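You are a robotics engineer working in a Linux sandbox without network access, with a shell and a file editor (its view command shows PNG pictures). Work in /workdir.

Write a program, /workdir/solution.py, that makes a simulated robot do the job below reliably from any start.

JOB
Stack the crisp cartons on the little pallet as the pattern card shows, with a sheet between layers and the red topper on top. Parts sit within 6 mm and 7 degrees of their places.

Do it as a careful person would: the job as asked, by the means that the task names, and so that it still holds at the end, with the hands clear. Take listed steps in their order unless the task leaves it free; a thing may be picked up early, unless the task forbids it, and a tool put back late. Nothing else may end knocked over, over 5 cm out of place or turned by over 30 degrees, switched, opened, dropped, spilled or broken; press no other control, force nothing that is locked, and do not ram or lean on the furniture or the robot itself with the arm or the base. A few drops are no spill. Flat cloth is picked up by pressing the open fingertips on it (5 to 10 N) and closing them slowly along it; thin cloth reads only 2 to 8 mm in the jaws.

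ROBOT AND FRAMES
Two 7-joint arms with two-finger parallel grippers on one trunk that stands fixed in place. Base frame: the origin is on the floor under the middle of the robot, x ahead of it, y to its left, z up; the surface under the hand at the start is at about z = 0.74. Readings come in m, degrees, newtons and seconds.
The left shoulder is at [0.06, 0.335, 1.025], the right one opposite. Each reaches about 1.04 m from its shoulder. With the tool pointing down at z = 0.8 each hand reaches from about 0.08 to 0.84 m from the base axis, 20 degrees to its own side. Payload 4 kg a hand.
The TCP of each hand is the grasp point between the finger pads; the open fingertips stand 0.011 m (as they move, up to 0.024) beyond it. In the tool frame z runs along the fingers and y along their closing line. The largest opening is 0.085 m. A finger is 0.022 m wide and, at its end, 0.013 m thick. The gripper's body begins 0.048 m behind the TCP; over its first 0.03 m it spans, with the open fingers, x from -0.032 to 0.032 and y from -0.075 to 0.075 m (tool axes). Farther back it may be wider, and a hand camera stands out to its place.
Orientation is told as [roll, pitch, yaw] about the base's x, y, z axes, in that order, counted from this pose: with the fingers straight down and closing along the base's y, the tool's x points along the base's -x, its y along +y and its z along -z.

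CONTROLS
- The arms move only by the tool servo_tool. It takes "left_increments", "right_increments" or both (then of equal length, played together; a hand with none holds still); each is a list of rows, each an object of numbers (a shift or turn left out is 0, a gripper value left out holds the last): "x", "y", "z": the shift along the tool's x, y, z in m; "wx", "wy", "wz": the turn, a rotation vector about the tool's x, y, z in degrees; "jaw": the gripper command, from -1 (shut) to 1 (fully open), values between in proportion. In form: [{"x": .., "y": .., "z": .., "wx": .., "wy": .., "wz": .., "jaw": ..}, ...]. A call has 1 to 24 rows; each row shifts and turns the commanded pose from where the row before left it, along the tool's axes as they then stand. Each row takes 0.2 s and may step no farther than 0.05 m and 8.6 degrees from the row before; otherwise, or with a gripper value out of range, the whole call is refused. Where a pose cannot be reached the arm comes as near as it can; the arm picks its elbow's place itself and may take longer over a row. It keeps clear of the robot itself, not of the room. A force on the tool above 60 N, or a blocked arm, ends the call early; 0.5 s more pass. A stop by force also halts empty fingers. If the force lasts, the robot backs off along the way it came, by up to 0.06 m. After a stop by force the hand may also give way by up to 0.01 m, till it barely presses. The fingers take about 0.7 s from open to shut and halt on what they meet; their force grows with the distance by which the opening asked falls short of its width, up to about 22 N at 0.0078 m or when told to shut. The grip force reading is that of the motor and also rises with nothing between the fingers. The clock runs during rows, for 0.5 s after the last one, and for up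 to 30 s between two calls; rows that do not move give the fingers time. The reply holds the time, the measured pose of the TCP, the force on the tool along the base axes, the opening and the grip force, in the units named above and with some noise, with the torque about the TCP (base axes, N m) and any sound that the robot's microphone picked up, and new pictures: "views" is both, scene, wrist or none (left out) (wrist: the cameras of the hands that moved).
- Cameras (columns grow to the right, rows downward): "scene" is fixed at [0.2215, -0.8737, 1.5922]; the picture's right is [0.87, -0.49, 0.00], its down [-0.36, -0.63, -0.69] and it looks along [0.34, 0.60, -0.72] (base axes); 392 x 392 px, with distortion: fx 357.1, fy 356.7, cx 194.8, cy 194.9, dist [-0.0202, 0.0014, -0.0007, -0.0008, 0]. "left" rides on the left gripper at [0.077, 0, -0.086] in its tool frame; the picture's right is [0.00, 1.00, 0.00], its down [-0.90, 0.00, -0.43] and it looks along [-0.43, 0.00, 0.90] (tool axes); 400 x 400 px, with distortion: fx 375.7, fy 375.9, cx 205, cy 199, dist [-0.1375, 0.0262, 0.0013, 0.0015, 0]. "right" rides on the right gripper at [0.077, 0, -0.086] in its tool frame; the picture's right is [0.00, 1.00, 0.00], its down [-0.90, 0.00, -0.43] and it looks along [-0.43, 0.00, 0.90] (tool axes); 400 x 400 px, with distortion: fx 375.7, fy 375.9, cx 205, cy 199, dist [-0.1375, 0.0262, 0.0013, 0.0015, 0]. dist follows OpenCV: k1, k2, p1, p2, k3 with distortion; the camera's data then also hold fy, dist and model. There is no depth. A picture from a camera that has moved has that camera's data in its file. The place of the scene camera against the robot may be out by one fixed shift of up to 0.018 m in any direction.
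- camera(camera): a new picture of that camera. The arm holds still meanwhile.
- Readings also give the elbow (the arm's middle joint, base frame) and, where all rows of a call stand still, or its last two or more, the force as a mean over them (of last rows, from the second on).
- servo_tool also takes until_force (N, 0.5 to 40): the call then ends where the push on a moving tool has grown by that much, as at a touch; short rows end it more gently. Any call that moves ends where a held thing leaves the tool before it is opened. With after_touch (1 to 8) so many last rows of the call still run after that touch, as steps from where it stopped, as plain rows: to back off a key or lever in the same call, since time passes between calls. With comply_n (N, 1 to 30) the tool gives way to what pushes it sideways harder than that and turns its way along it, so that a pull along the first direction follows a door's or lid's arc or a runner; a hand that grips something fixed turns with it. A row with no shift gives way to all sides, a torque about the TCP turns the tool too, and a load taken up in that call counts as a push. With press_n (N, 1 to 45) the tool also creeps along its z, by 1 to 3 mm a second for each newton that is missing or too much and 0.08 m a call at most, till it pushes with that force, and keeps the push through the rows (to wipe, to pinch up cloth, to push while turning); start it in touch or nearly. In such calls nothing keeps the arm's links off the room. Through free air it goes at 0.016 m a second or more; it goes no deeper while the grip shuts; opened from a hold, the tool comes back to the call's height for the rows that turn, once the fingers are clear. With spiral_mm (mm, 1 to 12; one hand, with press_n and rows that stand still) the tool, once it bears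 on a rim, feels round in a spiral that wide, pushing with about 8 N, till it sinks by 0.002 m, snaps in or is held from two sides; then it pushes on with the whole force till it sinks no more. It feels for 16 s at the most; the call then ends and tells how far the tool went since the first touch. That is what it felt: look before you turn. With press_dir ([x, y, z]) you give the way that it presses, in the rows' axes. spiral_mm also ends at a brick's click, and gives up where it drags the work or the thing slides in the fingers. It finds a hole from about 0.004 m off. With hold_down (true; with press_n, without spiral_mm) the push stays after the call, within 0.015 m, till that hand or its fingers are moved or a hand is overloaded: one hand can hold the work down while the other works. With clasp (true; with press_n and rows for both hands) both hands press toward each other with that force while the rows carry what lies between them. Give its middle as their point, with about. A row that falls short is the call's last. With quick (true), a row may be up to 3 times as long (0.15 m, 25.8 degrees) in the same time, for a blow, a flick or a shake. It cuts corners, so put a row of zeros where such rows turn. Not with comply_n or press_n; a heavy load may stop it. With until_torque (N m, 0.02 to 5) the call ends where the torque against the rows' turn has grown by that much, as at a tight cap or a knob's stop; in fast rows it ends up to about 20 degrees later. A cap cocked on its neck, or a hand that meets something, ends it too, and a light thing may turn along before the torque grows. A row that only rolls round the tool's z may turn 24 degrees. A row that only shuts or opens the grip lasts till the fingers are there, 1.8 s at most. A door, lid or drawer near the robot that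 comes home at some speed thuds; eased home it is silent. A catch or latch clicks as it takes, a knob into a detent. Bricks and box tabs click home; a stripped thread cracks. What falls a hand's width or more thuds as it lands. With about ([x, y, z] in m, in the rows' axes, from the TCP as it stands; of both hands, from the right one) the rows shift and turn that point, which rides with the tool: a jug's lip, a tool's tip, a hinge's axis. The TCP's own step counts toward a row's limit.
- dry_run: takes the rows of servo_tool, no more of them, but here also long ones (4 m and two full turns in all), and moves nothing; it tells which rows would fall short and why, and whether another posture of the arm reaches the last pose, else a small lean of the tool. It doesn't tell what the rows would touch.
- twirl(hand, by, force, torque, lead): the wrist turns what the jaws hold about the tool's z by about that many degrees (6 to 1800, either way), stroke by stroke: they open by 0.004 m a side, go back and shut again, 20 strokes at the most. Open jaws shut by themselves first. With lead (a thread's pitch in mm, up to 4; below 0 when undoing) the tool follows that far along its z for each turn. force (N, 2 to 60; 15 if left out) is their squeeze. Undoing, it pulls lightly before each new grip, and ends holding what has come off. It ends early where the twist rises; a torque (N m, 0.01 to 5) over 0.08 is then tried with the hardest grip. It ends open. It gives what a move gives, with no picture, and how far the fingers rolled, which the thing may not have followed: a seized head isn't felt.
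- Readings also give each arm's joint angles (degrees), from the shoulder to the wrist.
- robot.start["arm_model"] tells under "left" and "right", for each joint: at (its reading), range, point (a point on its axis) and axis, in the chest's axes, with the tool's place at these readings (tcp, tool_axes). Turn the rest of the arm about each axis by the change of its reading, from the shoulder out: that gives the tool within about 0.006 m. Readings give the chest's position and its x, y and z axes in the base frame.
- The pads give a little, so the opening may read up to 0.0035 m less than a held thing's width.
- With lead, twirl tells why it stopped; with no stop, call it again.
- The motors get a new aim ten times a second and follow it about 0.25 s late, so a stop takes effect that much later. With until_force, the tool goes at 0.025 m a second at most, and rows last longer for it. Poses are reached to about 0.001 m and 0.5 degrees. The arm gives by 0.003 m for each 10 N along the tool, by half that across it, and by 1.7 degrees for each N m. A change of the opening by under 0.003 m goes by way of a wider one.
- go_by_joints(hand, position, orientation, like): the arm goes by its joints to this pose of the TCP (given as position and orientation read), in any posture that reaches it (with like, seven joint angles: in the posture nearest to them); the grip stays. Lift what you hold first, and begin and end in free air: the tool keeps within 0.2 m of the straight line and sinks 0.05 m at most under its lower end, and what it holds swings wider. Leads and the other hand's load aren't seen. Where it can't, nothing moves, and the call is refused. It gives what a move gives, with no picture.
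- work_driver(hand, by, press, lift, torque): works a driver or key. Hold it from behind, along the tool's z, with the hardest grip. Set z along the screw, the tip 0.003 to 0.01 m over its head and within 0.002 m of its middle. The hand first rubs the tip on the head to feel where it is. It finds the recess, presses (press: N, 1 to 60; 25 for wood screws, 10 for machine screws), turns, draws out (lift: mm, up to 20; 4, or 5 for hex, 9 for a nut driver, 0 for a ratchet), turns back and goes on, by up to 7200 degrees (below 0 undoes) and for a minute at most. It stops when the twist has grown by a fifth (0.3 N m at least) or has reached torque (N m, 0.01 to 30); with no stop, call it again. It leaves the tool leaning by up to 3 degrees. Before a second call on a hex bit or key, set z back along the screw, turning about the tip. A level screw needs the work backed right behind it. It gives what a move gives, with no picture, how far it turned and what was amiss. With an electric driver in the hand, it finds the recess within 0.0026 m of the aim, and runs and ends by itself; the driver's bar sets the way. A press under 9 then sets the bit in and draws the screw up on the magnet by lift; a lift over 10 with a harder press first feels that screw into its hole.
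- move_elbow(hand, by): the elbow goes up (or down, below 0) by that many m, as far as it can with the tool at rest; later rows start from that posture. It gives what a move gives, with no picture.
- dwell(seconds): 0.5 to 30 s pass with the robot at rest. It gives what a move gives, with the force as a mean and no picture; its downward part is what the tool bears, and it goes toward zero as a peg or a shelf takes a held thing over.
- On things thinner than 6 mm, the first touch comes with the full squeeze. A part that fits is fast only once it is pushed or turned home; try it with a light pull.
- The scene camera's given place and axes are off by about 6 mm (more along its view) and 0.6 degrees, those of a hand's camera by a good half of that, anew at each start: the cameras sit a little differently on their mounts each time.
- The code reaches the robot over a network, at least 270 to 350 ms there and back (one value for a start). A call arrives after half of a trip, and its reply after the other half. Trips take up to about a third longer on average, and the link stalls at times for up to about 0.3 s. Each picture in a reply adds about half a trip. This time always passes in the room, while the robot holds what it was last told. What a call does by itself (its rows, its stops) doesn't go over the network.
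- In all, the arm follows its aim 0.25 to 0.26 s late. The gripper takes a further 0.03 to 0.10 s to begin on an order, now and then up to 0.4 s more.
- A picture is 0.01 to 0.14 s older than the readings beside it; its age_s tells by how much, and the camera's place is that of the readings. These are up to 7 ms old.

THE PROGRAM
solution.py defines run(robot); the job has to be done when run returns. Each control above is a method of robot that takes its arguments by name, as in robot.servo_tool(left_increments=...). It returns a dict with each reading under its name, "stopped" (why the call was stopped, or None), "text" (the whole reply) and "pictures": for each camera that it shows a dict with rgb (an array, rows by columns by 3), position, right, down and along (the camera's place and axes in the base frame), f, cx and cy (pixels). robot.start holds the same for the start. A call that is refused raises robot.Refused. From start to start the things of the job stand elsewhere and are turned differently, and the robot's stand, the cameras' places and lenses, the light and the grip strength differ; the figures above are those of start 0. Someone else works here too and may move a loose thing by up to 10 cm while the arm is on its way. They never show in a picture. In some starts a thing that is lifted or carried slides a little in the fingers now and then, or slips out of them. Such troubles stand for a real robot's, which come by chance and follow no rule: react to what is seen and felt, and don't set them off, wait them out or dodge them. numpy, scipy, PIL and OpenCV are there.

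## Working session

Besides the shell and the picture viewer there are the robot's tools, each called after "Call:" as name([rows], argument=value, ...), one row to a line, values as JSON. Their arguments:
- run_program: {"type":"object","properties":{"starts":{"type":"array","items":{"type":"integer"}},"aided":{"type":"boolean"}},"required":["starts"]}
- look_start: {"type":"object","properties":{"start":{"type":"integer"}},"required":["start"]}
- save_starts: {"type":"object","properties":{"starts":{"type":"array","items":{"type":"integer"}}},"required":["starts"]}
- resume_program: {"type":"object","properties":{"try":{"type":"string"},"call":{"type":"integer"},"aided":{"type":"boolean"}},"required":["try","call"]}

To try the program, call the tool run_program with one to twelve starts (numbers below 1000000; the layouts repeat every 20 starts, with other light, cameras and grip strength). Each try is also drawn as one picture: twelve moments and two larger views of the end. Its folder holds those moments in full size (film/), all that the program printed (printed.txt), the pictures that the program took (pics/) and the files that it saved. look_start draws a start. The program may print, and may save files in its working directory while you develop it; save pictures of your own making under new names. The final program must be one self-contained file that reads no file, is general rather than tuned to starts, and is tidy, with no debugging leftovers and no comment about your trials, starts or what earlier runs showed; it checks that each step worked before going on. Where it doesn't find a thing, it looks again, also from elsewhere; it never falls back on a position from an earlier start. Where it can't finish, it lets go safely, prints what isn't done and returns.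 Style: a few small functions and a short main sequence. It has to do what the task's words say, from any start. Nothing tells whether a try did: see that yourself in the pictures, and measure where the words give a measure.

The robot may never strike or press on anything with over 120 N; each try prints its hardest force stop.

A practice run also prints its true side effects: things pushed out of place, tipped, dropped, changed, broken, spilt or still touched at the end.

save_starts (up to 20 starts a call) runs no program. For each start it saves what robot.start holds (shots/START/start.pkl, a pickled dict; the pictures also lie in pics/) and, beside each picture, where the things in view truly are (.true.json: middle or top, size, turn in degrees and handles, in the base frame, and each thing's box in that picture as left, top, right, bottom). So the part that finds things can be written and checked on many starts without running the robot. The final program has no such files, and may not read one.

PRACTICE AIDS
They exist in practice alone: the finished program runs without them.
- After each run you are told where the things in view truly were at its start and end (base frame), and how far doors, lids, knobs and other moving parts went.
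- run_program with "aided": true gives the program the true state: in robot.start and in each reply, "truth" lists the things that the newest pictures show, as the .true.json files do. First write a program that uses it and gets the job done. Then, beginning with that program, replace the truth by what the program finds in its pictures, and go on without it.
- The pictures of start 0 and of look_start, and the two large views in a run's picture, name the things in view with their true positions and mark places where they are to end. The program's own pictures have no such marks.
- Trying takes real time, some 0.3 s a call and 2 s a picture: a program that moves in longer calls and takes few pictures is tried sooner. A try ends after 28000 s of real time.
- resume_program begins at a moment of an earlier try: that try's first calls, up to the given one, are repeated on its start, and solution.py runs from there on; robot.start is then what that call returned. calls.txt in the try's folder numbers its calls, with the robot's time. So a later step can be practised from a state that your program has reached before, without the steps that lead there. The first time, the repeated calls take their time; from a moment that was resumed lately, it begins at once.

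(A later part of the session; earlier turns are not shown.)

Call:
run_program(starts=[909,912,900,903,914,918,905,907], aided=true)

```text
start 909: the program ran to its end; ended at 818 s after 316 calls; force stops 0; side effects: none; picture: runs/043_start909/film.png
truly, at the start (base frame, m): orange crisp carton middle [0.342, 0.074, 0.773], turned -97.0 degrees; orange crisp carton middle [0.415, -0.287, 0.773], turned -90.0 degrees; orange crisp carton middle [0.494, 0.258, 0.773], turned -94.0 degrees; orange crisp carton middle [0.631, 0.091, 0.773], turned -79.0 degrees; tier sheet middle [0.565, -0.13, 0.825], turned -90.0 degrees; green crisp carton middle [0.348, 0.256, 0.773], turned -87.0 degrees; green crisp carton middle [0.5, 0.099, 0.773], turned -93.0 degrees; green crisp carton middle [0.323, -0.487, 0.773], turned -102.0 degrees; green crisp carton middle [0.604, 0.266, 0.773], turned -14.0 degrees; tier sheet middle [0.625, -0.09, 0.825], turned -90.0 degrees; blue crisp carton middle [0.423, 0.08, 0.773], turned -89.0 degrees; blue crisp carton middle [0.318, -0.289, 0.773], turned -96.0 degrees; blue crisp carton middle [0.423, 0.22, 0.773], turned -90.0 degrees; blue crisp carton middle [0.425, -0.473, 0.773], turned -85.0 degrees; display topper middle [0.583, -0.371, 0.775], turned 19.0 degrees; display pallet middle [0.42, -0.11, 0.756], turned -90.0 degrees
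truly, at the end (base frame, m): orange crisp carton middle [0.475, -0.082, 0.805], turned -90.0 degrees; orange crisp carton middle [0.393, -0.054, 0.805], turned -180.0 degrees; orange crisp carton middle [0.447, -0.165, 0.805], turned 0.0 degrees; orange crisp carton middle [0.365, -0.137, 0.805], turned 90.0 degrees; tier sheet middle [0.422, -0.111, 0.839], turned -180.0 degrees; green crisp carton middle [0.348, 0.256, 0.773], turned -87.0 degrees; green crisp carton middle [0.5, 0.099, 0.773], turned -93.0 degrees; green crisp carton middle [0.323, -0.487, 0.773], turned -102.0 degrees; green crisp carton middle [0.604, 0.266, 0.773], turned -14.0 degrees; tier sheet middle [0.421, -0.09, 0.842], turned -180.0 degrees; blue crisp carton middle [0.423, 0.08, 0.773], turned -89.0 degrees; blue crisp carton middle [0.318, -0.289, 0.773], turned -96.0 degrees; blue crisp carton middle [0.423, 0.22, 0.773], turned -90.0 degrees; blue crisp carton middle [0.425, -0.473, 0.773], turned -85.0 degrees; display topper middle [0.583, -0.371, 0.775], turned 19.0 degrees
[151 384s]   !! test turn -41
[250 592s]   !! test flat [ 599.6 -177.5  860.2]
[256 608s] Mishap: test
[315 811s] Not done, because development stop: the levels sheet
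[316 818s] end, real 1110

start 912: the program ran to its end; ended at 821 s after 322 calls; force stops 0; side effects: none; picture: runs/043_start912/film.png
truly, at the start (base frame, m): orange crisp carton middle [0.378, -0.361, 0.773], turned -83.0 degrees; orange crisp carton middle [0.44, 0.19, 0.773], turned -91.0 degrees; orange crisp carton middle [0.577, 0.043, 0.773], turned 20.0 degrees; tier sheet middle [0.515, -0.18, 0.825], turned -90.0 degrees; green crisp carton middle [0.27, 0.171, 0.773], turned -85.0 degrees; green crisp carton middle [0.462, 0.005, 0.773], turned -72.0 degrees; green crisp carton middle [0.29, -0.506, 0.773], turned -75.0 degrees; green crisp carton middle [0.567, 0.148, 0.773], turned 7.0 degrees; tier sheet middle [0.575, -0.14, 0.825], turned -90.0 degrees; blue crisp carton middle [0.371, 0.035, 0.773], turned -83.0 degrees; blue crisp carton middle [0.274, -0.361, 0.773], turned -100.0 degrees; blue crisp carton middle [0.36, 0.202, 0.773], turned -101.0 degrees; blue crisp carton middle [0.378, -0.495, 0.773], turned -93.0 degrees; display topper middle [0.543, -0.412, 0.775], turned -122.0 degrees; display pallet middle [0.37, -0.16, 0.756], turned -90.0 degrees; pattern card middle [0.767, 0.204, 0.873], turned -88.0 degrees
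truly, at the end (base frame, m): orange crisp carton middle [0.345, -0.105, 0.805], turned -180.0 degrees; orange crisp carton middle [0.399, -0.216, 0.805], turned 0.0 degrees; orange crisp carton middle [0.424, -0.132, 0.805], turned -90.0 degrees; orange crisp carton middle [0.317, -0.187, 0.805], turned -89.0 degrees; tier sheet middle [0.372, -0.159, 0.839], turned 180.0 degrees; green crisp carton middle [0.27, 0.171, 0.773], turned -85.0 degrees; green crisp carton middle [0.462, 0.005, 0.773], turned -72.0 degrees; green crisp carton middle [0.29, -0.506, 0.773], turned -75.0 degrees; green crisp carton middle [0.567, 0.148, 0.773], turned 7.0 degrees; tier sheet middle [0.377, -0.146, 0.842], turned 178.0 degrees; blue crisp carton middle [0.371, 0.035, 0.773], turned -83.0 degrees; blue crisp carton middle [0.274, -0.361, 0.773], turned -100.0 degrees; blue crisp carton middle [0.36, 0.202, 0.773], turned -101.0 degrees; blue crisp carton middle [0.378, -0.495, 0.773], turned -93.0 degrees; display topper middle [0.543, -0.412, 0.775], turned -122.0 degrees; leaflet middle [0.787, -0.557, 0.873], turned -90.0 degrees
[159 393s]   !! test turn 27
[258 600s]   !! test flat [ 542.4 -237.3  859.8]
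[264 615s] Mishap: test
[321 815s] Not done, because development stop: the levels sheet
[322 820s] end, real 1107

start 900: the program ran to its end; ended at 780 s after 305 calls; force stops 0; side effects: none; picture: runs/043_start900/film.png
truly, at the start (base frame, m): orange crisp carton middle [0.377, 0.033, 0.773], turned -95.0 degrees; orange crisp carton middle [0.486, -0.341, 0.773], turned -89.0 degrees; orange crisp carton middle [0.542, 0.16, 0.773], turned -88.0 degrees; orange crisp carton middle [0.683, 0.047, 0.773], turned -87.0 degrees; tier sheet middle [0.615, -0.18, 0.825], turned -90.0 degrees; green crisp carton middle [0.395, 0.206, 0.773], turned -101.0 degrees; green crisp carton middle [0.561, 0.021, 0.773], turned -85.0 degrees; green crisp carton middle [0.373, -0.51, 0.773], turned -92.0 degrees; green crisp carton middle [0.638, 0.196, 0.773], turned -89.0 degrees; tier sheet middle [0.675, -0.14, 0.825], turned -90.0 degrees; blue crisp carton middle [0.466, 0.03, 0.773], turned -110.0 degrees; blue crisp carton middle [0.391, -0.324, 0.773], turned 116.0 degrees; blue crisp carton middle [0.473, 0.17, 0.773], turned -90.0 degrees; blue crisp carton middle [0.474, -0.504, 0.773], turned -91.0 degrees; display topper middle [0.633, -0.383, 0.775], turned -15.0 degrees; display pallet middle [0.47, -0.16, 0.756], turned -90.0 degrees
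truly, at the end (base frame, m): orange crisp carton middle [0.523, -0.132, 0.805], turned -89.0 degrees; orange crisp carton middle [0.416, -0.188, 0.805], turned 91.0 degrees; orange crisp carton middle [0.497, -0.216, 0.805], turned -180.0 degrees; orange crisp carton middle [0.442, -0.105, 0.805], turned -179.0 degrees; tier sheet middle [0.47, -0.16, 0.839], turned -180.0 degrees; green crisp carton middle [0.395, 0.206, 0.773], turned -101.0 degrees; green crisp carton middle [0.561, 0.021, 0.773], turned -85.0 degrees; green crisp carton middle [0.373, -0.51, 0.773], turned -92.0 degrees; green crisp carton middle [0.638, 0.196, 0.773], turned -89.0 degrees; tier sheet middle [0.47, -0.144, 0.842], turned -178.0 degrees; blue crisp carton middle [0.466, 0.03, 0.773], turned -110.0 degrees; blue crisp carton middle [0.391, -0.324, 0.773], turned 116.0 degrees; blue crisp carton middle [0.473, 0.17, 0.773], turned -90.0 degrees; blue crisp carton middle [0.474, -0.504, 0.773], turned -91.0 degrees; display topper middle [0.633, -0.383, 0.775], turned -15.0 degrees; blue taster pack middle [0.47, 0.88, 0.756], turned 1.0 degrees
[157 372s]   !! test turn -38
[241 560s]   !! test flat [ 648.2 -206.3  859.9]
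[247 576s] Mishap: test
[304 774s] Not done, because development stop: the levels sheet
[305 780s] end, real 1057

start 903: the program ran to its end; ended at 788 s after 305 calls; force stops 0; side effects: none; picture: runs/043_start903/film.png
truly, at the start (base frame, m): orange crisp carton middle [0.326, -0.032, 0.773], turned -56.0 degrees; orange crisp carton middle [0.415, -0.4, 0.773], turned -82.0 degrees; orange crisp carton middle [0.496, 0.183, 0.773], turned -92.0 degrees; orange crisp carton middle [0.62, -0.018, 0.773], turned -83.0 degrees; tier sheet middle [0.565, -0.23, 0.825], turned -90.0 degrees; green crisp carton middle [0.343, 0.103, 0.773], turned -104.0 degrees; green crisp carton middle [0.511, 0.023, 0.773], turned -77.0 degrees; green crisp carton middle [0.347, -0.543, 0.773], turned -95.0 degrees; green crisp carton middle [0.611, 0.161, 0.773], turned -110.0 degrees; tier sheet middle [0.625, -0.19, 0.825], turned -90.0 degrees; blue crisp carton middle [0.427, -0.013, 0.773], turned -83.0 degrees; blue crisp carton middle [0.325, -0.386, 0.773], turned -86.0 degrees; blue crisp carton middle [0.425, 0.124, 0.773], turned -93.0 degrees; blue crisp carton middle [0.426, -0.579, 0.773], turned -84.0 degrees; display topper middle [0.562, -0.49, 0.775], turned -91.0 degrees; display pallet middle [0.42, -0.21, 0.756], turned -90.0 degrees
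truly, at the end (base frame, m): orange crisp carton middle [0.392, -0.155, 0.805], turned 1.0 degrees; orange crisp carton middle [0.474, -0.182, 0.805], turned 90.0 degrees; orange crisp carton middle [0.367, -0.255, 0.805], turned -93.0 degrees; orange crisp carton middle [0.449, -0.277, 0.805], turned 176.0 degrees; tier sheet middle [0.423, -0.226, 0.839], turned 177.0 degrees; green crisp carton middle [0.343, 0.103, 0.773], turned -104.0 degrees; green crisp carton middle [0.511, 0.023, 0.773], turned -77.0 degrees; green crisp carton middle [0.347, -0.543, 0.773], turned -95.0 degrees; green crisp carton middle [0.611, 0.161, 0.773], turned -110.0 degrees; tier sheet middle [0.425, -0.207, 0.842], turned 178.0 degrees; blue crisp carton middle [0.427, -0.013, 0.773], turned -83.0 degrees; blue crisp carton middle [0.325, -0.386, 0.773], turned -86.0 degrees; blue crisp carton middle [0.425, 0.124, 0.773], turned -93.0 degrees; blue crisp carton middle [0.426, -0.579, 0.773], turned -84.0 degrees; display topper middle [0.562, -0.49, 0.775], turned -91.0 degrees; blue taster pack middle [0.42, 0.83, 0.756], turned 1.0 degrees
[157 385s]   !! test turn -26
[239 567s]   !! test flat [ 598.6 -303.1  860.9]
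[245 582s] Mishap: test
[304 782s] Not done, because development stop: the levels sheet
[305 788s] end, real 1095

start 914: the program ran to its end; ended at 739 s after 291 calls; force stops 0; side effects: none; picture: runs/043_start914/film.png
truly, at the start (base frame, m): orange crisp carton middle [0.32, -0.01, 0.773], turned -97.0 degrees; orange crisp carton middle [0.419, -0.413, 0.773], turned 83.0 degrees; orange crisp carton middle [0.506, 0.123, 0.773], turned -82.0 degrees; orange crisp carton middle [0.617, -0.006, 0.773], turned -71.0 degrees; tier sheet middle [0.565, -0.23, 0.825], turned -90.0 degrees; green crisp carton middle [0.344, 0.139, 0.773], turned -89.0 degrees; green crisp carton middle [0.532, -0.048, 0.773], turned -94.0 degrees; green crisp carton middle [0.328, -0.59, 0.773], turned -45.0 degrees; green crisp carton middle [0.634, 0.14, 0.773], turned -100.0 degrees; tier sheet middle [0.625, -0.19, 0.825], turned -90.0 degrees; blue crisp carton middle [0.432, -0.019, 0.773], turned -89.0 degrees; blue crisp carton middle [0.323, -0.383, 0.773], turned -84.0 degrees; blue crisp carton middle [0.431, 0.166, 0.773], turned -91.0 degrees; blue crisp carton middle [0.423, -0.54, 0.773], turned -90.0 degrees; display topper middle [0.565, -0.482, 0.775], turned -90.0 degrees; display pallet middle [0.42, -0.21, 0.756], turned -90.0 degrees
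truly, at the end (base frame, m): orange crisp carton middle [0.393, -0.155, 0.805], turned -180.0 degrees; orange crisp carton middle [0.366, -0.237, 0.805], turned -90.0 degrees; orange crisp carton middle [0.448, -0.265, 0.805], turned 180.0 degrees; orange crisp carton middle [0.474, -0.184, 0.805], turned -90.0 degrees; tier sheet middle [0.42, -0.207, 0.839], turned 180.0 degrees; green crisp carton middle [0.344, 0.139, 0.773], turned -89.0 degrees; green crisp carton middle [0.532, -0.048, 0.773], turned -94.0 degrees; green crisp carton middle [0.328, -0.59, 0.773], turned -45.0 degrees; green crisp carton middle [0.634, 0.14, 0.773], turned -100.0 degrees; tier sheet middle [0.421, -0.194, 0.842], turned 180.0 degrees; blue crisp carton middle [0.432, -0.019, 0.773], turned -89.0 degrees; blue crisp carton middle [0.323, -0.383, 0.773], turned -84.0 degrees; blue crisp carton middle [0.431, 0.166, 0.773], turned -91.0 degrees; blue crisp carton middle [0.423, -0.54, 0.773], turned -90.0 degrees; display topper middle [0.565, -0.482, 0.775], turned -90.0 degrees
[152 357s]   !! test turn -39
[226 518s]   !! test flat [ 589.9 -252.6  860. ]
[232 533s] Mishap: test
[290 733s] Not done, because development stop: the levels sheet
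[291 739s] end, real 960

start 918: the program ran to its end; ended at 880 s after 335 calls; force stops 0; side effects: none; picture: runs/043_start918/film.png
truly, at the start (base frame, m): orange crisp carton middle [0.397, 0.039, 0.773], turned -92.0 degrees; orange crisp carton middle [0.485, -0.346, 0.773], turned -94.0 degrees; orange crisp carton middle [0.556, 0.196, 0.773], turned -93.0 degrees; orange crisp carton middle [0.667, 0.032, 0.773], turned -88.0 degrees; tier sheet middle [0.615, -0.18, 0.825], turned -90.0 degrees; green crisp carton middle [0.375, 0.213, 0.773], turned -96.0 degrees; green crisp carton middle [0.57, 0.017, 0.773], turned -109.0 degrees; green crisp carton middle [0.629, 0.155, 0.773], turned -94.0 degrees; tier sheet middle [0.675, -0.14, 0.825], turned -90.0 degrees; blue crisp carton middle [0.475, 0.018, 0.773], turned -96.0 degrees; blue crisp carton middle [0.396, -0.326, 0.773], turned -70.0 degrees; blue crisp carton middle [0.459, 0.196, 0.773], turned -102.0 degrees; blue crisp carton middle [0.486, -0.477, 0.773], turned -90.0 degrees; display topper middle [0.62, -0.407, 0.775], turned -87.0 degrees; display pallet middle [0.47, -0.16, 0.756], turned -90.0 degrees; pattern card middle [0.83, 0.226, 0.873], turned -85.0 degrees
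truly, at the end (base frame, m): orange crisp carton middle [0.525, -0.132, 0.805], turned -90.0 degrees; orange crisp carton middle [0.499, -0.217, 0.805], turned 1.0 degrees; orange crisp carton middle [0.416, -0.187, 0.805], turned -90.0 degrees; orange crisp carton middle [0.442, -0.105, 0.805], turned -180.0 degrees; tier sheet middle [0.472, -0.158, 0.839], turned -180.0 degrees; green crisp carton middle [0.375, 0.213, 0.773], turned -96.0 degrees; green crisp carton middle [0.57, 0.017, 0.773], turned -109.0 degrees; green crisp carton middle [0.403, -0.539, 0.773], turned -95.0 degrees; green crisp carton middle [0.629, 0.155, 0.773], turned -94.0 degrees; tier sheet middle [0.647, -0.224, 0.781], turned 178.0 degrees; blue crisp carton middle [0.475, 0.018, 0.773], turned -96.0 degrees; blue crisp carton middle [0.396, -0.326, 0.773], turned -70.0 degrees; blue crisp carton middle [0.459, 0.196, 0.773], turned -102.0 degrees; blue crisp carton middle [0.486, -0.477, 0.773], turned -90.0 degrees; display topper middle [0.62, -0.407, 0.775], turned -87.0 degrees
[154 365s]   !! test turn 40
[244 548s]   !! test flat [ 644.5 -250.1  860.8]
[250 565s] Mishap: test
[334 846s] Not done, because development cap: {'sheet': 1}: the levels sheet
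[335 880s] end, real 1135

start 905: the program ran to its end; ended at 727 s after 310 calls; force stops 0; side effects: none; picture: runs/043_start905/film.png
truly, at the start (base frame, m): orange crisp carton middle [0.286, 0.043, 0.773], turned -90.0 degrees; orange crisp carton middle [0.376, -0.365, 0.773], turned -99.0 degrees; orange crisp carton middle [0.458, 0.166, 0.773], turned -89.0 degrees; orange crisp carton middle [0.548, 0.021, 0.773], turned -74.0 degrees; tier sheet middle [0.515, -0.18, 0.825], turned -90.0 degrees; green crisp carton middle [0.266, 0.166, 0.773], turned -92.0 degrees; green crisp carton middle [0.455, 0.036, 0.773], turned -92.0 degrees; green crisp carton middle [0.298, -0.51, 0.773], turned -84.0 degrees; green crisp carton middle [0.576, 0.158, 0.773], turned -122.0 degrees; tier sheet middle [0.575, -0.14, 0.825], turned -90.0 degrees; blue crisp carton middle [0.365, 0.034, 0.773], turned -87.0 degrees; blue crisp carton middle [0.285, -0.379, 0.773], turned -77.0 degrees; blue crisp carton middle [0.365, 0.184, 0.773], turned -83.0 degrees; blue crisp carton middle [0.386, -0.489, 0.773], turned -94.0 degrees; display topper middle [0.57, -0.395, 0.775], turned -82.0 degrees; display pallet middle [0.37, -0.16, 0.756], turned -90.0 degrees
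truly, at the end (base frame, m): orange crisp carton middle [0.399, -0.238, 0.805], turned -177.0 degrees; orange crisp carton middle [0.342, -0.105, 0.805], turned -179.0 degrees; orange crisp carton middle [0.424, -0.133, 0.805], turned -90.0 degrees; orange crisp carton middle [0.314, -0.188, 0.805], turned -90.0 degrees; tier sheet middle [0.368, -0.16, 0.839], turned 180.0 degrees; green crisp carton middle [0.266, 0.166, 0.773], turned -92.0 degrees; green crisp carton middle [0.455, 0.036, 0.773], turned -92.0 degrees; green crisp carton middle [0.298, -0.51, 0.773], turned -84.0 degrees; green crisp carton middle [0.576, 0.158, 0.773], turned -122.0 degrees; tier sheet middle [0.371, -0.186, 0.842], turned -180.0 degrees; blue crisp carton middle [0.365, 0.034, 0.773], turned -87.0 degrees; blue crisp carton middle [0.285, -0.379, 0.773], turned -77.0 degrees; blue crisp carton middle [0.365, 0.184, 0.773], turned -83.0 degrees; blue crisp carton middle [0.386, -0.489, 0.773], turned -94.0 degrees; display topper middle [0.57, -0.395, 0.775], turned -82.0 degrees
[155 358s]   !! test turn 41
[253 562s]   !! right stopped in row 6 (right hand): the held thing left the tool; the commanded pose is now the measured one None [0.5309, -0.1884, 1
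[253 562s] Mishap: the sheet part left the fingers
[309 722s] Not done, because development stop: the levels sheet
[310 727s] end, real 885

start 907: the program ran to its end; ended at 720 s after 304 calls; force stops 0; side effects: none; picture: runs/043_start907/film.png
truly, at the start (base frame, m): orange crisp carton middle [0.327, -0.024, 0.773], turned -95.0 degrees; orange crisp carton middle [0.416, -0.395, 0.773], turned -96.0 degrees; orange crisp carton middle [0.513, 0.126, 0.773], turned -79.0 degrees; orange crisp carton middle [0.622, -0.008, 0.773], turned -85.0 degrees; tier sheet middle [0.565, -0.23, 0.825], turned -90.0 degrees; green crisp carton middle [0.327, 0.106, 0.773], turned -137.0 degrees; green crisp carton middle [0.523, -0.011, 0.773], turned 112.0 degrees; green crisp carton middle [0.349, -0.551, 0.773], turned -95.0 degrees; green crisp carton middle [0.622, 0.158, 0.773], turned -67.0 degrees; tier sheet middle [0.625, -0.19, 0.825], turned -90.0 degrees; blue crisp carton middle [0.424, -0.023, 0.773], turned -96.0 degrees; blue crisp carton middle [0.33, -0.4, 0.773], turned -80.0 degrees; blue crisp carton middle [0.427, 0.136, 0.773], turned -93.0 degrees; blue crisp carton middle [0.432, -0.522, 0.773], turned -84.0 degrees; display topper middle [0.578, -0.489, 0.775], turned -82.0 degrees; display pallet middle [0.42, -0.21, 0.756], turned -90.0 degrees
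truly, at the end (base frame, m): orange crisp carton middle [0.475, -0.182, 0.805], turned -90.0 degrees; orange crisp carton middle [0.365, -0.237, 0.805], turned 91.0 degrees; orange crisp carton middle [0.393, -0.154, 0.805], turned 0.0 degrees; orange crisp carton middle [0.448, -0.264, 0.805], turned 180.0 degrees; tier sheet middle [0.421, -0.208, 0.839], turned -180.0 degrees; green crisp carton middle [0.327, 0.106, 0.773], turned -137.0 degrees; green crisp carton middle [0.523, -0.011, 0.773], turned 112.0 degrees; green crisp carton middle [0.349, -0.551, 0.773], turned -95.0 degrees; green crisp carton middle [0.622, 0.158, 0.773], turned -67.0 degrees; tier sheet middle [0.421, -0.238, 0.842], turned 1.0 degrees; blue crisp carton middle [0.424, -0.023, 0.773], turned -96.0 degrees; blue crisp carton middle [0.33, -0.4, 0.773], turned -80.0 degrees; blue crisp carton middle [0.427, 0.136, 0.773], turned -93.0 degrees; blue crisp carton middle [0.432, -0.522, 0.773], turned -84.0 degrees; display topper middle [0.578, -0.489, 0.775], turned -82.0 degrees
[156 373s]   !! test turn 37
[244 563s] Mishap: the sheet part isn't where it was
[303 715s] Not done, because development stop: the levels sheet
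[304 720s] end, real 838
```

```bash
cd /workdir; export OMP_NUM_THREADS=1; cat t53.py; for s in 903 905; do echo == $s; awk '/test turn/{f=1} f' runs/043_start$s/full.txt | grep -v "planned\|LEVEL"| sed 's/ [gb][0-9][0-9,/-]*//g' | cut -c1-190; python3 t53.py 043 $s 'orange,sheet' 150 310 | cut -c1-200; done; for s in 909 912 900 914 918; do awk '/Mishap: test/{f=1} f' runs/043_start$s/full.txt | grep -v "planned\|LEVEL"| sed 's/ [gb][0-9][0-9,/-]*//g' | cut -c1-190 | head -5; done
```

```text
# truth changes: t53.py RUN START word FROM TO
import pickle,sys
L=pickle.load(open('runs/%s_start%s/log.pkl'%tuple(sys.argv[1:3]),'rb')); last=None
for n,name,k,r in L:
    if r and r.get('truth') and int(sys.argv[4])<=n<=int(sys.argv[5]):
        s=[(*[round(1e3*x) for x in t['centre']],round(t['yaw']),t['tilt']) for t in r['truth'] if any(w in t['name'] for w in sys.argv[3].split(','))]
        if s!=last and not (last and set(s)<set(last)): print(n,*s); last=s
== 903
[157 385s]   !! test turn -26
[157 385s] pick sheet right cost 7.4 [ 564.5 -229.9  825. ] -> [ 419.5 -224.4  878.9] lay_sheet grip 0.0 0 0 [  0.   0. -90.] [ -65.   -0. -180.] 0.028
[160 395s]    locate sheet resting 1.00 moved [-0.2  0.  -0. ] [ 0. -0. -0.] err [-0.5 -0.1  0.  -0.1 90. ]
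[168 407s]    sits sheet True err [ 0.3 -0.1  0.  -0.1 90. ]
[168 407s]    held 0.0031 22.4
[181 438s]    locate sheet resting 0.93 moved [-4.9  1.8  0. ] [ 0.   0.  -0.5] err [ 0.   0.5  0.5 -0.2  0. ]
[196 471s]    locate sheet resting 0.95 moved [-13.9  21.2   0. ] [ 0.   0.  20.5] err [-0.1 -0.4  0.5  0.4  0. ]
[209 499s]    locate sheet resting 0.96 moved [16.4  4.4  0. ] [0.  0.  5.3] err [-0.3 -0.6  0.5 -0.3  0. ]
[221 526s]    locate sheet resting 1.00 moved [ 0.3 -8.7  0. ] [0.  0.  0.2] err [-0.  -0.3  0.5 -0.   0. ]
[227 543s]    locate sheet resting 0.93 moved [-0.2  0.3  0. ] [ 0.  0. -0.] err [-0.2 -0.   0.5 -0.1  0. ]
[227 543s] pick sheet right cost 7.4 [ 624.5 -189.7  825. ] -> [ 419.5 -224.4  881.9] lay_sheet grip 0.0 0 0 [  0.   0. -90.] [ -65.   -0. -180.] 0.028
[230 553s]    locate sheet resting 1.00 moved [-0.7 -0.   0.1] [0. 0. 0.] err [-0.3 -0.5  0.   0.  90. ]
[238 565s]    sits sheet True err [-0.9 -0.4  0.  -0.1 91. ]
[238 565s]    held 0.0029 23.1
[239 567s]   !! test flat [ 598.6 -303.1  860.9]
[245 582s] Mishap: test
[273 656s] update: missing {} t561,-489,740/89 s597,-269,781/0 
[279 705s]    locate sheet resting 0.94 moved [ 0.4 -0.1  0. ] [0. 0. 0.] err [-0.3 -0.1  0.5 -0.   0. ]
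[279 705s] pick sheet right cost 19.4 [ 597.9 -269.6  781.3] -> [ 419.5 -224.4  881.9] lay_sheet grip 8.808333333333334 -55.0 -0.029 [-34.7  -0.2 180. ] [ -65.   -0. -180.] 0.085
[281 740s]    locate sheet resting 0.96 moved [-0.1 -0.5 -0. ] [-0.  -0.   0.1] err [-0.2 -0.1  0.3  0.   0. ]
[289 752s]    sits sheet True err [ -0.1 -48.4 -19.2   0.2   4. ]
[289 752s]    held 0.0193 27.7
[304 782s]    locate sheet resting 0.96 moved [28.  -5.2  0. ] [ 0.   0.  -2.3] err [-0.4  0.2  0.5 -0.3  0. ]
[304 782s] Not done, because development stop: the levels sheet
150 (392, -155, 805, 0, 0) (474, -181, 805, 90, 0) (365, -238, 805, -90, 0) (447, -264, 805, -180, 0) (565, -230, 825, -90, 90) (625, -190, 825, -90, 90)
169 (392, -155, 805, 0, 0) (474, -181, 805, 90, 0) (365, -238, 805, -90, 0) (447, -264, 805, -180, 0) (548, -251, 1019, -90, 90) (625, -190, 825, -90, 90)
170 (392, -155, 805, 0, 0) (474, -181, 805, 90, 0) (365, -238, 805, -90, 0) (447, -264, 805, -180, 0) (409, -217, 941, 154, 25) (625, -190, 825, -90, 90)
171 (392, -155, 805, 0, 0) (474, -181, 805, 90, 0) (365, -238, 805, -90, 0) (447, -264, 805, -180, 0) (410, -216, 905, 154, 25) (625, -190, 825, -90, 90)
172 (392, -155, 805, 0, 0) (474, -181, 805, 90, 0) (365, -238, 805, -90, 0) (447, -264, 805, -180, 0) (410, -218, 903, 155, 25) (625, -190, 825, -90, 90)
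173 (392, -155, 805, 0, 0) (474, -181, 805, 90, 0) (365, -238, 805, -90, 0) (447, -264, 805, -180, 0) (410, -218, 878, 154, 25) (625, -190, 825, -90, 90)
174 (392, -155, 805, 0, 0) (474, -181, 805, 90, 0) (365, -238, 805, -90, 0) (447, -264, 805, -180, 0) (405, -229, 857, 154, 13) (625, -190, 825, -90, 90)
175 (392, -155, 805, 0, 0) (474, -181, 805, 90, 0) (365, -237, 805, -90, 0) (447, -264, 805, -180, 0) (406, -227, 848, 154, 6) (625, -190, 825, -90, 90)
176 (392, -155, 805, 0, 0) (474, -181, 805, 90, 0) (364, -245, 805, -91, 0) (447, -264, 805, -180, 0) (405, -229, 839, 154, 0) (625, -190, 825, -90, 90)
187 (392, -155, 805, 0, 0) (474, -181, 805, 90, 0) (364, -245, 805, -91, 0) (447, -264, 805, -180, 0) (405, -225, 839, 157, 0) (625, -190, 825, -90, 90)
188 (392, -155, 805, 0, 0) (474, -181, 805, 90, 0) (364, -245, 805, -91, 0) (447, -264, 805, -180, 0) (403, -214, 839, 167, 0) (625, -190, 825, -90, 90)
189 (392, -155, 805, 0, 0) (474, -181, 805, 90, 0) (364, -245, 805, -91, 0) (447, -264, 805, -180, 0) (402, -203, 839, 174, 0) (625, -190, 825, -90, 90)
202 (392, -155, 805, 0, 0) (474, -181, 805, 90, 0) (365, -245, 805, -91, 0) (447, -264, 805, -180, 0) (419, -200, 839, 180, 0) (625, -190, 825, -90, 90)
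214 (392, -155, 805, 0, 0) (474, -182, 805, 90, 0) (365, -245, 805, -91, 0) (447, -264, 805, -180, 0) (419, -209, 839, 180, 0) (625, -190, 825, -90, 90)
215 (392, -155, 805, 1, 0) (474, -182, 805, 90, 0) (365, -245, 805, -91, 0) (447, -264, 805, -180, 0) (419, -209, 839, 180, 0) (625, -190, 825, -90, 90)
237 (392, -155, 805, 1, 0) (474, -182, 805, 90, 0) (365, -245, 805, -91, 0) (447, -264, 805, -180, 0) (419, -209, 839, 180, 0) (624, -190, 825, -90, 91)
239 (392, -155, 805, 1, 0) (474, -182, 805, 90, 0) (365, -245, 805, -91, 0) (447, -264, 805, -180, 0) (419, -209, 839, 180, 0) (572, -246, 979, -90, 90)
240 (392, -155, 805, 1, 0) (474, -182, 805, 90, 0) (365, -245, 805, -91, 0) (447, -264, 805, -180, 0) (419, -209, 839, 180, 0) (600, -239, 941, -180, 25)
241 (392, -155, 805, 1, 0) (474, -182, 805, 90, 0) (365, -245, 805, -91, 0) (447, -264, 805, -180, 0) (419, -209, 839, 180, 0) (601, -238, 903, -180, 25)
242 (392, -155, 805, 1, 0) (474, -182, 805, 90, 0) (365, -245, 805, -91, 0) (447, -264, 805, -180, 0) (419, -209, 839, 180, 0) (601, -238, 867, -180, 25)
243 (392, -155, 805, 1, 0) (474, -182, 805, 90, 0) (365, -245, 805, -91, 0) (447, -264, 805, -180, 0) (419, -209, 839, 180, 0) (600, -240, 831, -180, 25)
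244 (392, -155, 805, 1, 0) (474, -182, 805, 90, 0) (365, -245, 805, -91, 0) (447, -264, 805, -180, 0) (419, -209, 839, 180, 0) (600, -255, 805, -180, 17)
245 (392, -155, 805, 1, 0) (474, -182, 805, 90, 0) (365, -245, 805, -91, 0) (447, -264, 805, -180, 0) (419, -209, 839, 180, 0) (598, -270, 781, -180, 0)
286 (392, -155, 805, 1, 0) (474, -182, 805, 90, 0) (365, -245, 805, -91, 0) (447, -264, 805, -180, 0) (419, -209, 839, 180, 0) (598, -240, 786, -180, 3)
287 (392, -155, 805, 1, 0) (474, -182, 805, 90, 0) (365, -245, 805, -91, 0) (447, -264, 805, -180, 0) (419, -209, 839, 180, 0) (598, -240, 787, -180, 4)
290 (392, -155, 805, 1, 0) (474, -182, 805, 90, 0) (365, -245, 805, -91, 0) (447, -264, 805, -180, 0) (419, -209, 839, 180, 0) (599, -240, 816, -180, 26)
291 (392, -155, 805, 1, 0) (474, -182, 805, 90, 0) (365, -245, 805, -91, 0) (447, -264, 805, -180, 0) (419, -209, 839, 180, 0) (420, -187, 916, 180, 26)
292 (392, -155, 805, 1, 0) (474, -182, 805, 90, 0) (365, -245, 805, -91, 0) (447, -264, 805, -180, 0) (419, -209, 839, 180, 0) (419, -186, 890, -179, 25)
293 (392, -155, 805, 1, 0) (474, -182, 805, 90, 0) (365, -245, 805, -91, 0) (447, -264, 805, -180, 0) (419, -209, 839, 180, 0) (420, -187, 890, -180, 25)
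294 (392, -155, 805, 1, 0) (474, -182, 805, 90, 0) (365, -245, 805, -91, 0) (447, -264, 805, -180, 0) (419, -209, 839, 180, 0) (421, -186, 890, -180, 25)
295 (392, -155, 805, 1, 0) (474, -182, 805, 90, 0) (365, -245, 805, -91, 0) (447, -264, 805, -180, 0) (419, -209, 839, 180, 0) (419, -186, 889, -179, 25)
296 (392, -155, 805, 1, 0) (474, -182, 805, 90, 0) (365, -245, 805, -91, 0) (447, -264, 805, -180, 0) (419, -209, 839, 180, 0) (420, -184, 866, -180, 24)
297 (392, -155, 805, 1, 0) (474, -182, 805, 90, 0) (365, -245, 805, -91, 0) (447, -264, 805, -180, 0) (419, -210, 839, 180, 0) (420, -190, 842, -180, 0)
298 (392, -155, 805, 1, 0) (474, -182, 805, 90, 0) (365, -244, 805, -91, 0) (447, -264, 805, -180, 0) (419, -209, 839, 180, 0) (420, -190, 842, -180, 0)
299 (392, -155, 805, 1, 0) (474, -182, 805, 90, 0) (367, -255, 805, -93, 0) (449, -277, 805, 176, 0) (423, -226, 839, 177, 0) (425, -207, 842, 178, 0)
== 905
[155 358s]   !! test turn 41
[155 358s] pick sheet right cost 7.4 [ 514.5 -179.4  825. ] -> [ 369.6 -174.1  878.9] lay_sheet grip 0.0 0 0 [  0.   0. -90.] [ -65.    0. -180.] 0.028
[158 368s]    locate sheet resting 0.97 moved [-0.6  0.   0.4] [ 0.  -0.1 -0. ] err [-0.1 -0.1  0.  -0.1 90. ]
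[165 378s]    sits sheet True err [ 0.2 -0.1  0.  -0.2 90. ]
[165 378s]    held 0.003 29.7
[178 406s]    locate sheet resting 0.97 moved [ 4.3 -1.1  0. ] [0.  0.  2.2] err [-0.1  0.8  0.5  0.1  0. ]
[195 440s]    locate sheet resting 0.94 moved [17.5 22.1  0. ] [  0.    0.  -19.4] err [-0.4  0.8  0.5 -0.3  0. ]
[210 469s]    locate sheet resting 0.90 moved [-22.9   7.7   0. ] [ 0.   0.  -7.7] err [-0.4  0.7  0.5 -0.   0. ]
[225 498s]    locate sheet resting 0.93 moved [-3.  -9.9  0. ] [ 0.  0. -4.] err [-0.7  0.6  0.5  0.   0. ]
[238 524s]    locate sheet resting 0.93 moved [ 5.  -0.1  0. ] [ 0.   0.  -0.5] err [ 0.3  0.5  0.5 -0.5  0. ]
[244 542s]    locate sheet resting 0.94 moved [ 0.1 -0.1  0. ] [ 0.  0. -0.] err [ 0.3  0.4  0.5 -0.5  0. ]
[244 542s] pick sheet right cost 7.4 [ 574.5 -139.5  825. ] -> [ 369.6 -174.1  881.9] lay_sheet grip 0.0 0 0 [  0.   0. -90.] [ -65.    0. -180.] 0.028
[247 551s]    locate sheet resting 0.93 moved [-0.2  0.   0.3] [ 0.  -0.1 -0. ] err [-0.2  0.3  0.  -0.1 90. ]
[252 560s]    sits sheet True err [ 0.3  0.3  0.   0.  90. ]
[252 560s]    held 0.0028 29.3
[253 562s]   !! right stopped in row 6 (right hand): the held thing left the tool; the commanded pose is now the measured one None [0.5309, -0.1884, 1.0356] 0.0
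[253 562s] Mishap: the sheet part left the fingers
[282 638s] update: missing {} t569,-394,740/97 s574,-139,825/90T89 
[288 674s]    locate sheet resting 0.94 moved [ 0.5 -0.1  0. ] [ 0.   0.  -0.2] err [ 0.2  0.5  0.5 -0.5  0. ]
[288 674s] pick sheet right cost 7.4 [ 574.9 -139.8  825. ] -> [ 369.6 -174.1  881.9] lay_sheet grip 0.0 0 0 [  0.    0.  -89.8] [ -65.    0. -180.] 0.028
[291 684s]    locate sheet resting 0.97 moved [-0.5  0.   0.1] [ 0. -0. -0.] err [-0.  -0.3  0.   0.2 90. ]
[297 693s]    sits sheet True err [ 0.6 -0.3  0.   0.2 90. ]
[297 693s]    held 0.0031 29.4
[309 722s]    locate sheet resting 0.94 moved [-1.5 -0.7  0. ] [0.  0.  0.5] err [-0.7  0.1  0.5  0.5  0. ]
[309 722s] Not done, because development stop: the levels sheet
150 (397, -214, 805, -180, 0) (342, -104, 805, -180, 0) (424, -133, 805, -90, 0) (314, -188, 805, -90, 0) (515, -180, 825, -90, 90) (575, -140, 825, -90, 90)
166 (397, -214, 805, -180, 0) (342, -104, 805, -180, 0) (424, -133, 805, -90, 0) (314, -188, 805, -90, 0) (499, -201, 1019, -90, 90) (575, -140, 825, -90, 90)
167 (397, -214, 805, -180, 0) (342, -104, 805, -180, 0) (424, -133, 805, -90, 0) (314, -188, 805, -90, 0) (376, -168, 941, -151, 25) (575, -140, 825, -90, 90)
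168 (397, -214, 805, -180, 0) (342, -104, 805, -180, 0) (424, -133, 805, -90, 0) (314, -188, 805, -90, 0) (375, -169, 904, -151, 25) (575, -140, 825, -90, 90)
169 (397, -214, 805, -180, 0) (342, -104, 805, -180, 0) (424, -133, 805, -90, 0) (314, -188, 805, -90, 0) (375, -166, 904, -151, 25) (575, -140, 825, -90, 90)
170 (397, -214, 805, -180, 0) (342, -104, 805, -180, 0) (424, -133, 805, -90, 0) (314, -188, 805, -90, 0) (375, -166, 880, -151, 25) (575, -140, 825, -90, 90)
171 (397, -214, 805, -180, 0) (342, -104, 805, -180, 0) (424, -133, 805, -90, 0) (314, -188, 805, -90, 0) (381, -176, 857, -151, 13) (575, -140, 825, -90, 90)
172 (397, -213, 805, -180, 0) (342, -104, 805, -180, 0) (424, -133, 805, -90, 0) (314, -188, 805, -90, 0) (379, -173, 848, -151, 6) (575, -140, 825, -90, 90)
173 (412, -235, 805, -180, 0) (342, -104, 805, -180, 0) (424, -133, 805, -90, 0) (314, -188, 805, -90, 0) (386, -181, 839, -149, 0) (575, -140, 825, -90, 90)
186 (412, -235, 805, -180, 0) (342, -104, 805, -180, 0) (424, -133, 805, -90, 0) (314, -188, 805, -90, 0) (387, -175, 839, -153, 0) (575, -140, 825, -90, 90)
187 (412, -236, 805, -180, 0) (342, -104, 805, -180, 0) (424, -133, 805, -90, 0) (314, -188, 805, -90, 0) (389, -161, 839, -163, 0) (575, -140, 825, -90, 90)
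188 (412, -236, 805, -180, 0) (342, -104, 805, -180, 0) (424, -133, 805, -90, 0) (314, -188, 805, -90, 0) (390, -153, 839, -168, 0) (575, -140, 825, -90, 90)
202 (412, -236, 805, -180, 0) (342, -104, 805, -180, 0) (424, -133, 805, -90, 0) (314, -188, 805, -90, 0) (380, -151, 840, -171, 0) (575, -140, 825, -90, 90)
203 (399, -238, 805, -177, 0) (342, -104, 805, -180, 0) (424, -133, 805, -90, 0) (314, -188, 805, -90, 0) (366, -150, 839, -176, 0) (575, -140, 825, -90, 90)
218 (399, -238, 805, -177, 0) (342, -105, 805, -179, 0) (424, -133, 805, -90, 0) (314, -188, 805, -90, 0) (364, -160, 839, -180, 0) (575, -140, 825, -90, 90)
231 (399, -238, 805, -177, 0) (342, -105, 805, -179, 0) (424, -133, 805, -90, 0) (314, -188, 805, -90, 0) (368, -160, 839, 180, 0) (575, -140, 825, -90, 90)
298 (399, -238, 805, -177, 0) (342, -105, 805, -179, 0) (424, -133, 805, -90, 0) (314, -188, 805, -90, 0) (368, -160, 839, 180, 0) (500, -199, 1019, -90, 90)
299 (399, -238, 805, -177, 0) (342, -105, 805, -179, 0) (424, -133, 805, -90, 0) (314, -188, 805, -90, 0) (368, -160, 839, 180, 0) (370, -174, 941, 180, 25)
300 (399, -238, 805, -177, 0) (342, -105, 805, -179, 0) (424, -133, 805, -90, 0) (314, -188, 805, -90, 0) (368, -160, 839, 180, 0) (369, -174, 906, -180, 25)
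301 (399, -238, 805, -177, 0) (342, -105, 805, -179, 0) (424, -133, 805, -90, 0) (314, -188, 805, -90, 0) (368, -160, 839, 180, 0) (370, -174, 882, -180, 25)
302 (399, -238, 805, -177, 0) (342, -105, 805, -179, 0) (424, -133, 805, -90, 0) (314, -188, 805, -90, 0) (368, -160, 839, 180, 0) (370, -186, 860, -180, 13)
303 (399, -238, 805, -177, 0) (342, -105, 805, -179, 0) (424, -133, 805, -90, 0) (314, -188, 805, -90, 0) (368, -160, 839, 180, 0) (370, -184, 850, -180, 6)
304 (399, -238, 805, -177, 0) (342, -105, 805, -179, 0) (424, -133, 805, -90, 0) (314, -188, 805, -90, 0) (368, -160, 839, 180, 0) (371, -186, 842, -180, 0)
[256 608s] Mishap: test
[284 684s] update: missing {} t583,-370,739/18 s597,-138,781/90 
[290 734s]    locate sheet resting 0.87 moved [-0.3  0.2  0. ] [0. 0. 0.] err [-0.9 -0.4  0.5  0.1  0. ]
[290 734s] pick sheet right cost 19.5 [ 597.8 -138.6  781.9] -> [ 420.1 -124.4  881.9] lay_sheet grip 8.808333333333334 -55.0 -0.029 [ -35.1   -0.3 -179.1] [ -65.     0.  -179.9] 0.085
[292 769s]    locate sheet resting 0.90 moved [-0.2  0.2 -0. ] [0. 0. 0.] err [ 0.5 -0.8  0.9 -0.1  0. ]
[264 615s] Mishap: test
[292 689s] update: missing {} t543,-412,740/58 s543,-212,782/2 
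[298 739s]    locate sheet resting 0.89 moved [0.2 0.3 0. ] [ 0.   0.  -0.2] err [-0.1 -0.6  0.5 -0.1  0. ]
[298 739s] pick sheet right cost 22.2 [ 543.3 -212.9  782. ] -> [ 370.4 -174.9  881.9] lay_sheet grip 11.558333333333334 -55.0 -0.029 [ -35.    -0.1 -177.9] [ -65.     0.  -179.9] 0.085
[300 774s]    locate sheet resting 0.81 moved [-0.2 -0.2 -0. ] [-0. -0.  0.] err [ 0.1 -1.1  1.   0.1  0. ]
[247 576s] Mishap: test
[275 650s] update: missing {} t631,-382,740/165 s648,-152,781/90 
[281 699s]    locate sheet resting 0.99 moved [0.4 0.3 0. ] [0. 0. 0.] err [-0.7 -0.4  0.5  0.4  0. ]
[281 699s] pick sheet right cost 19.5 [ 648.1 -152.5  781.6] -> [ 469.4 -174.5  881.9] lay_sheet grip 8.808333333333334 -55.0 -0.029 [ -35.     0.4 -179. ] [ -65.     0.  -179.9] 0.085
[283 735s]    locate sheet resting 0.95 moved [ 0.3 -0.3 -0. ] [-0.   0.  -0.2] err [-0.6 -0.2  0.6 -0.2  0. ]
[232 533s] Mishap: test
[260 607s] update: missing {} t564,-482,740/90 s592,-196,781/179 
[266 656s]    locate sheet resting 0.93 moved [ 0.2 -0.1  0. ] [ 0.  0. -0.] err [-0.6 -0.   0.5 -0.1  0. ]
[266 656s] pick sheet right cost 19.4 [ 592.3 -196.8  781.6] -> [ 419.6 -224.4  881.9] lay_sheet grip 8.808333333333334 55.0 0.029 [ 34.8  -0.5 179.7] [ -65.    0. -180.] 0.085
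[268 691s]    locate sheet resting 0.96 moved [-0.2  0.5  0. ] [ 0.  -0.   0.1] err [ 0.4 -0.3  0.6 -0.2  0. ]
[250 565s] Mishap: test
[278 638s] update: missing {'sheet': 1} t619,-406,740/92 
[306 743s] update: missing {'sheet': 1} t619,-406,740/92 
[334 846s] Not done, because development cap: {'sheet': 1}: the levels sheet
```

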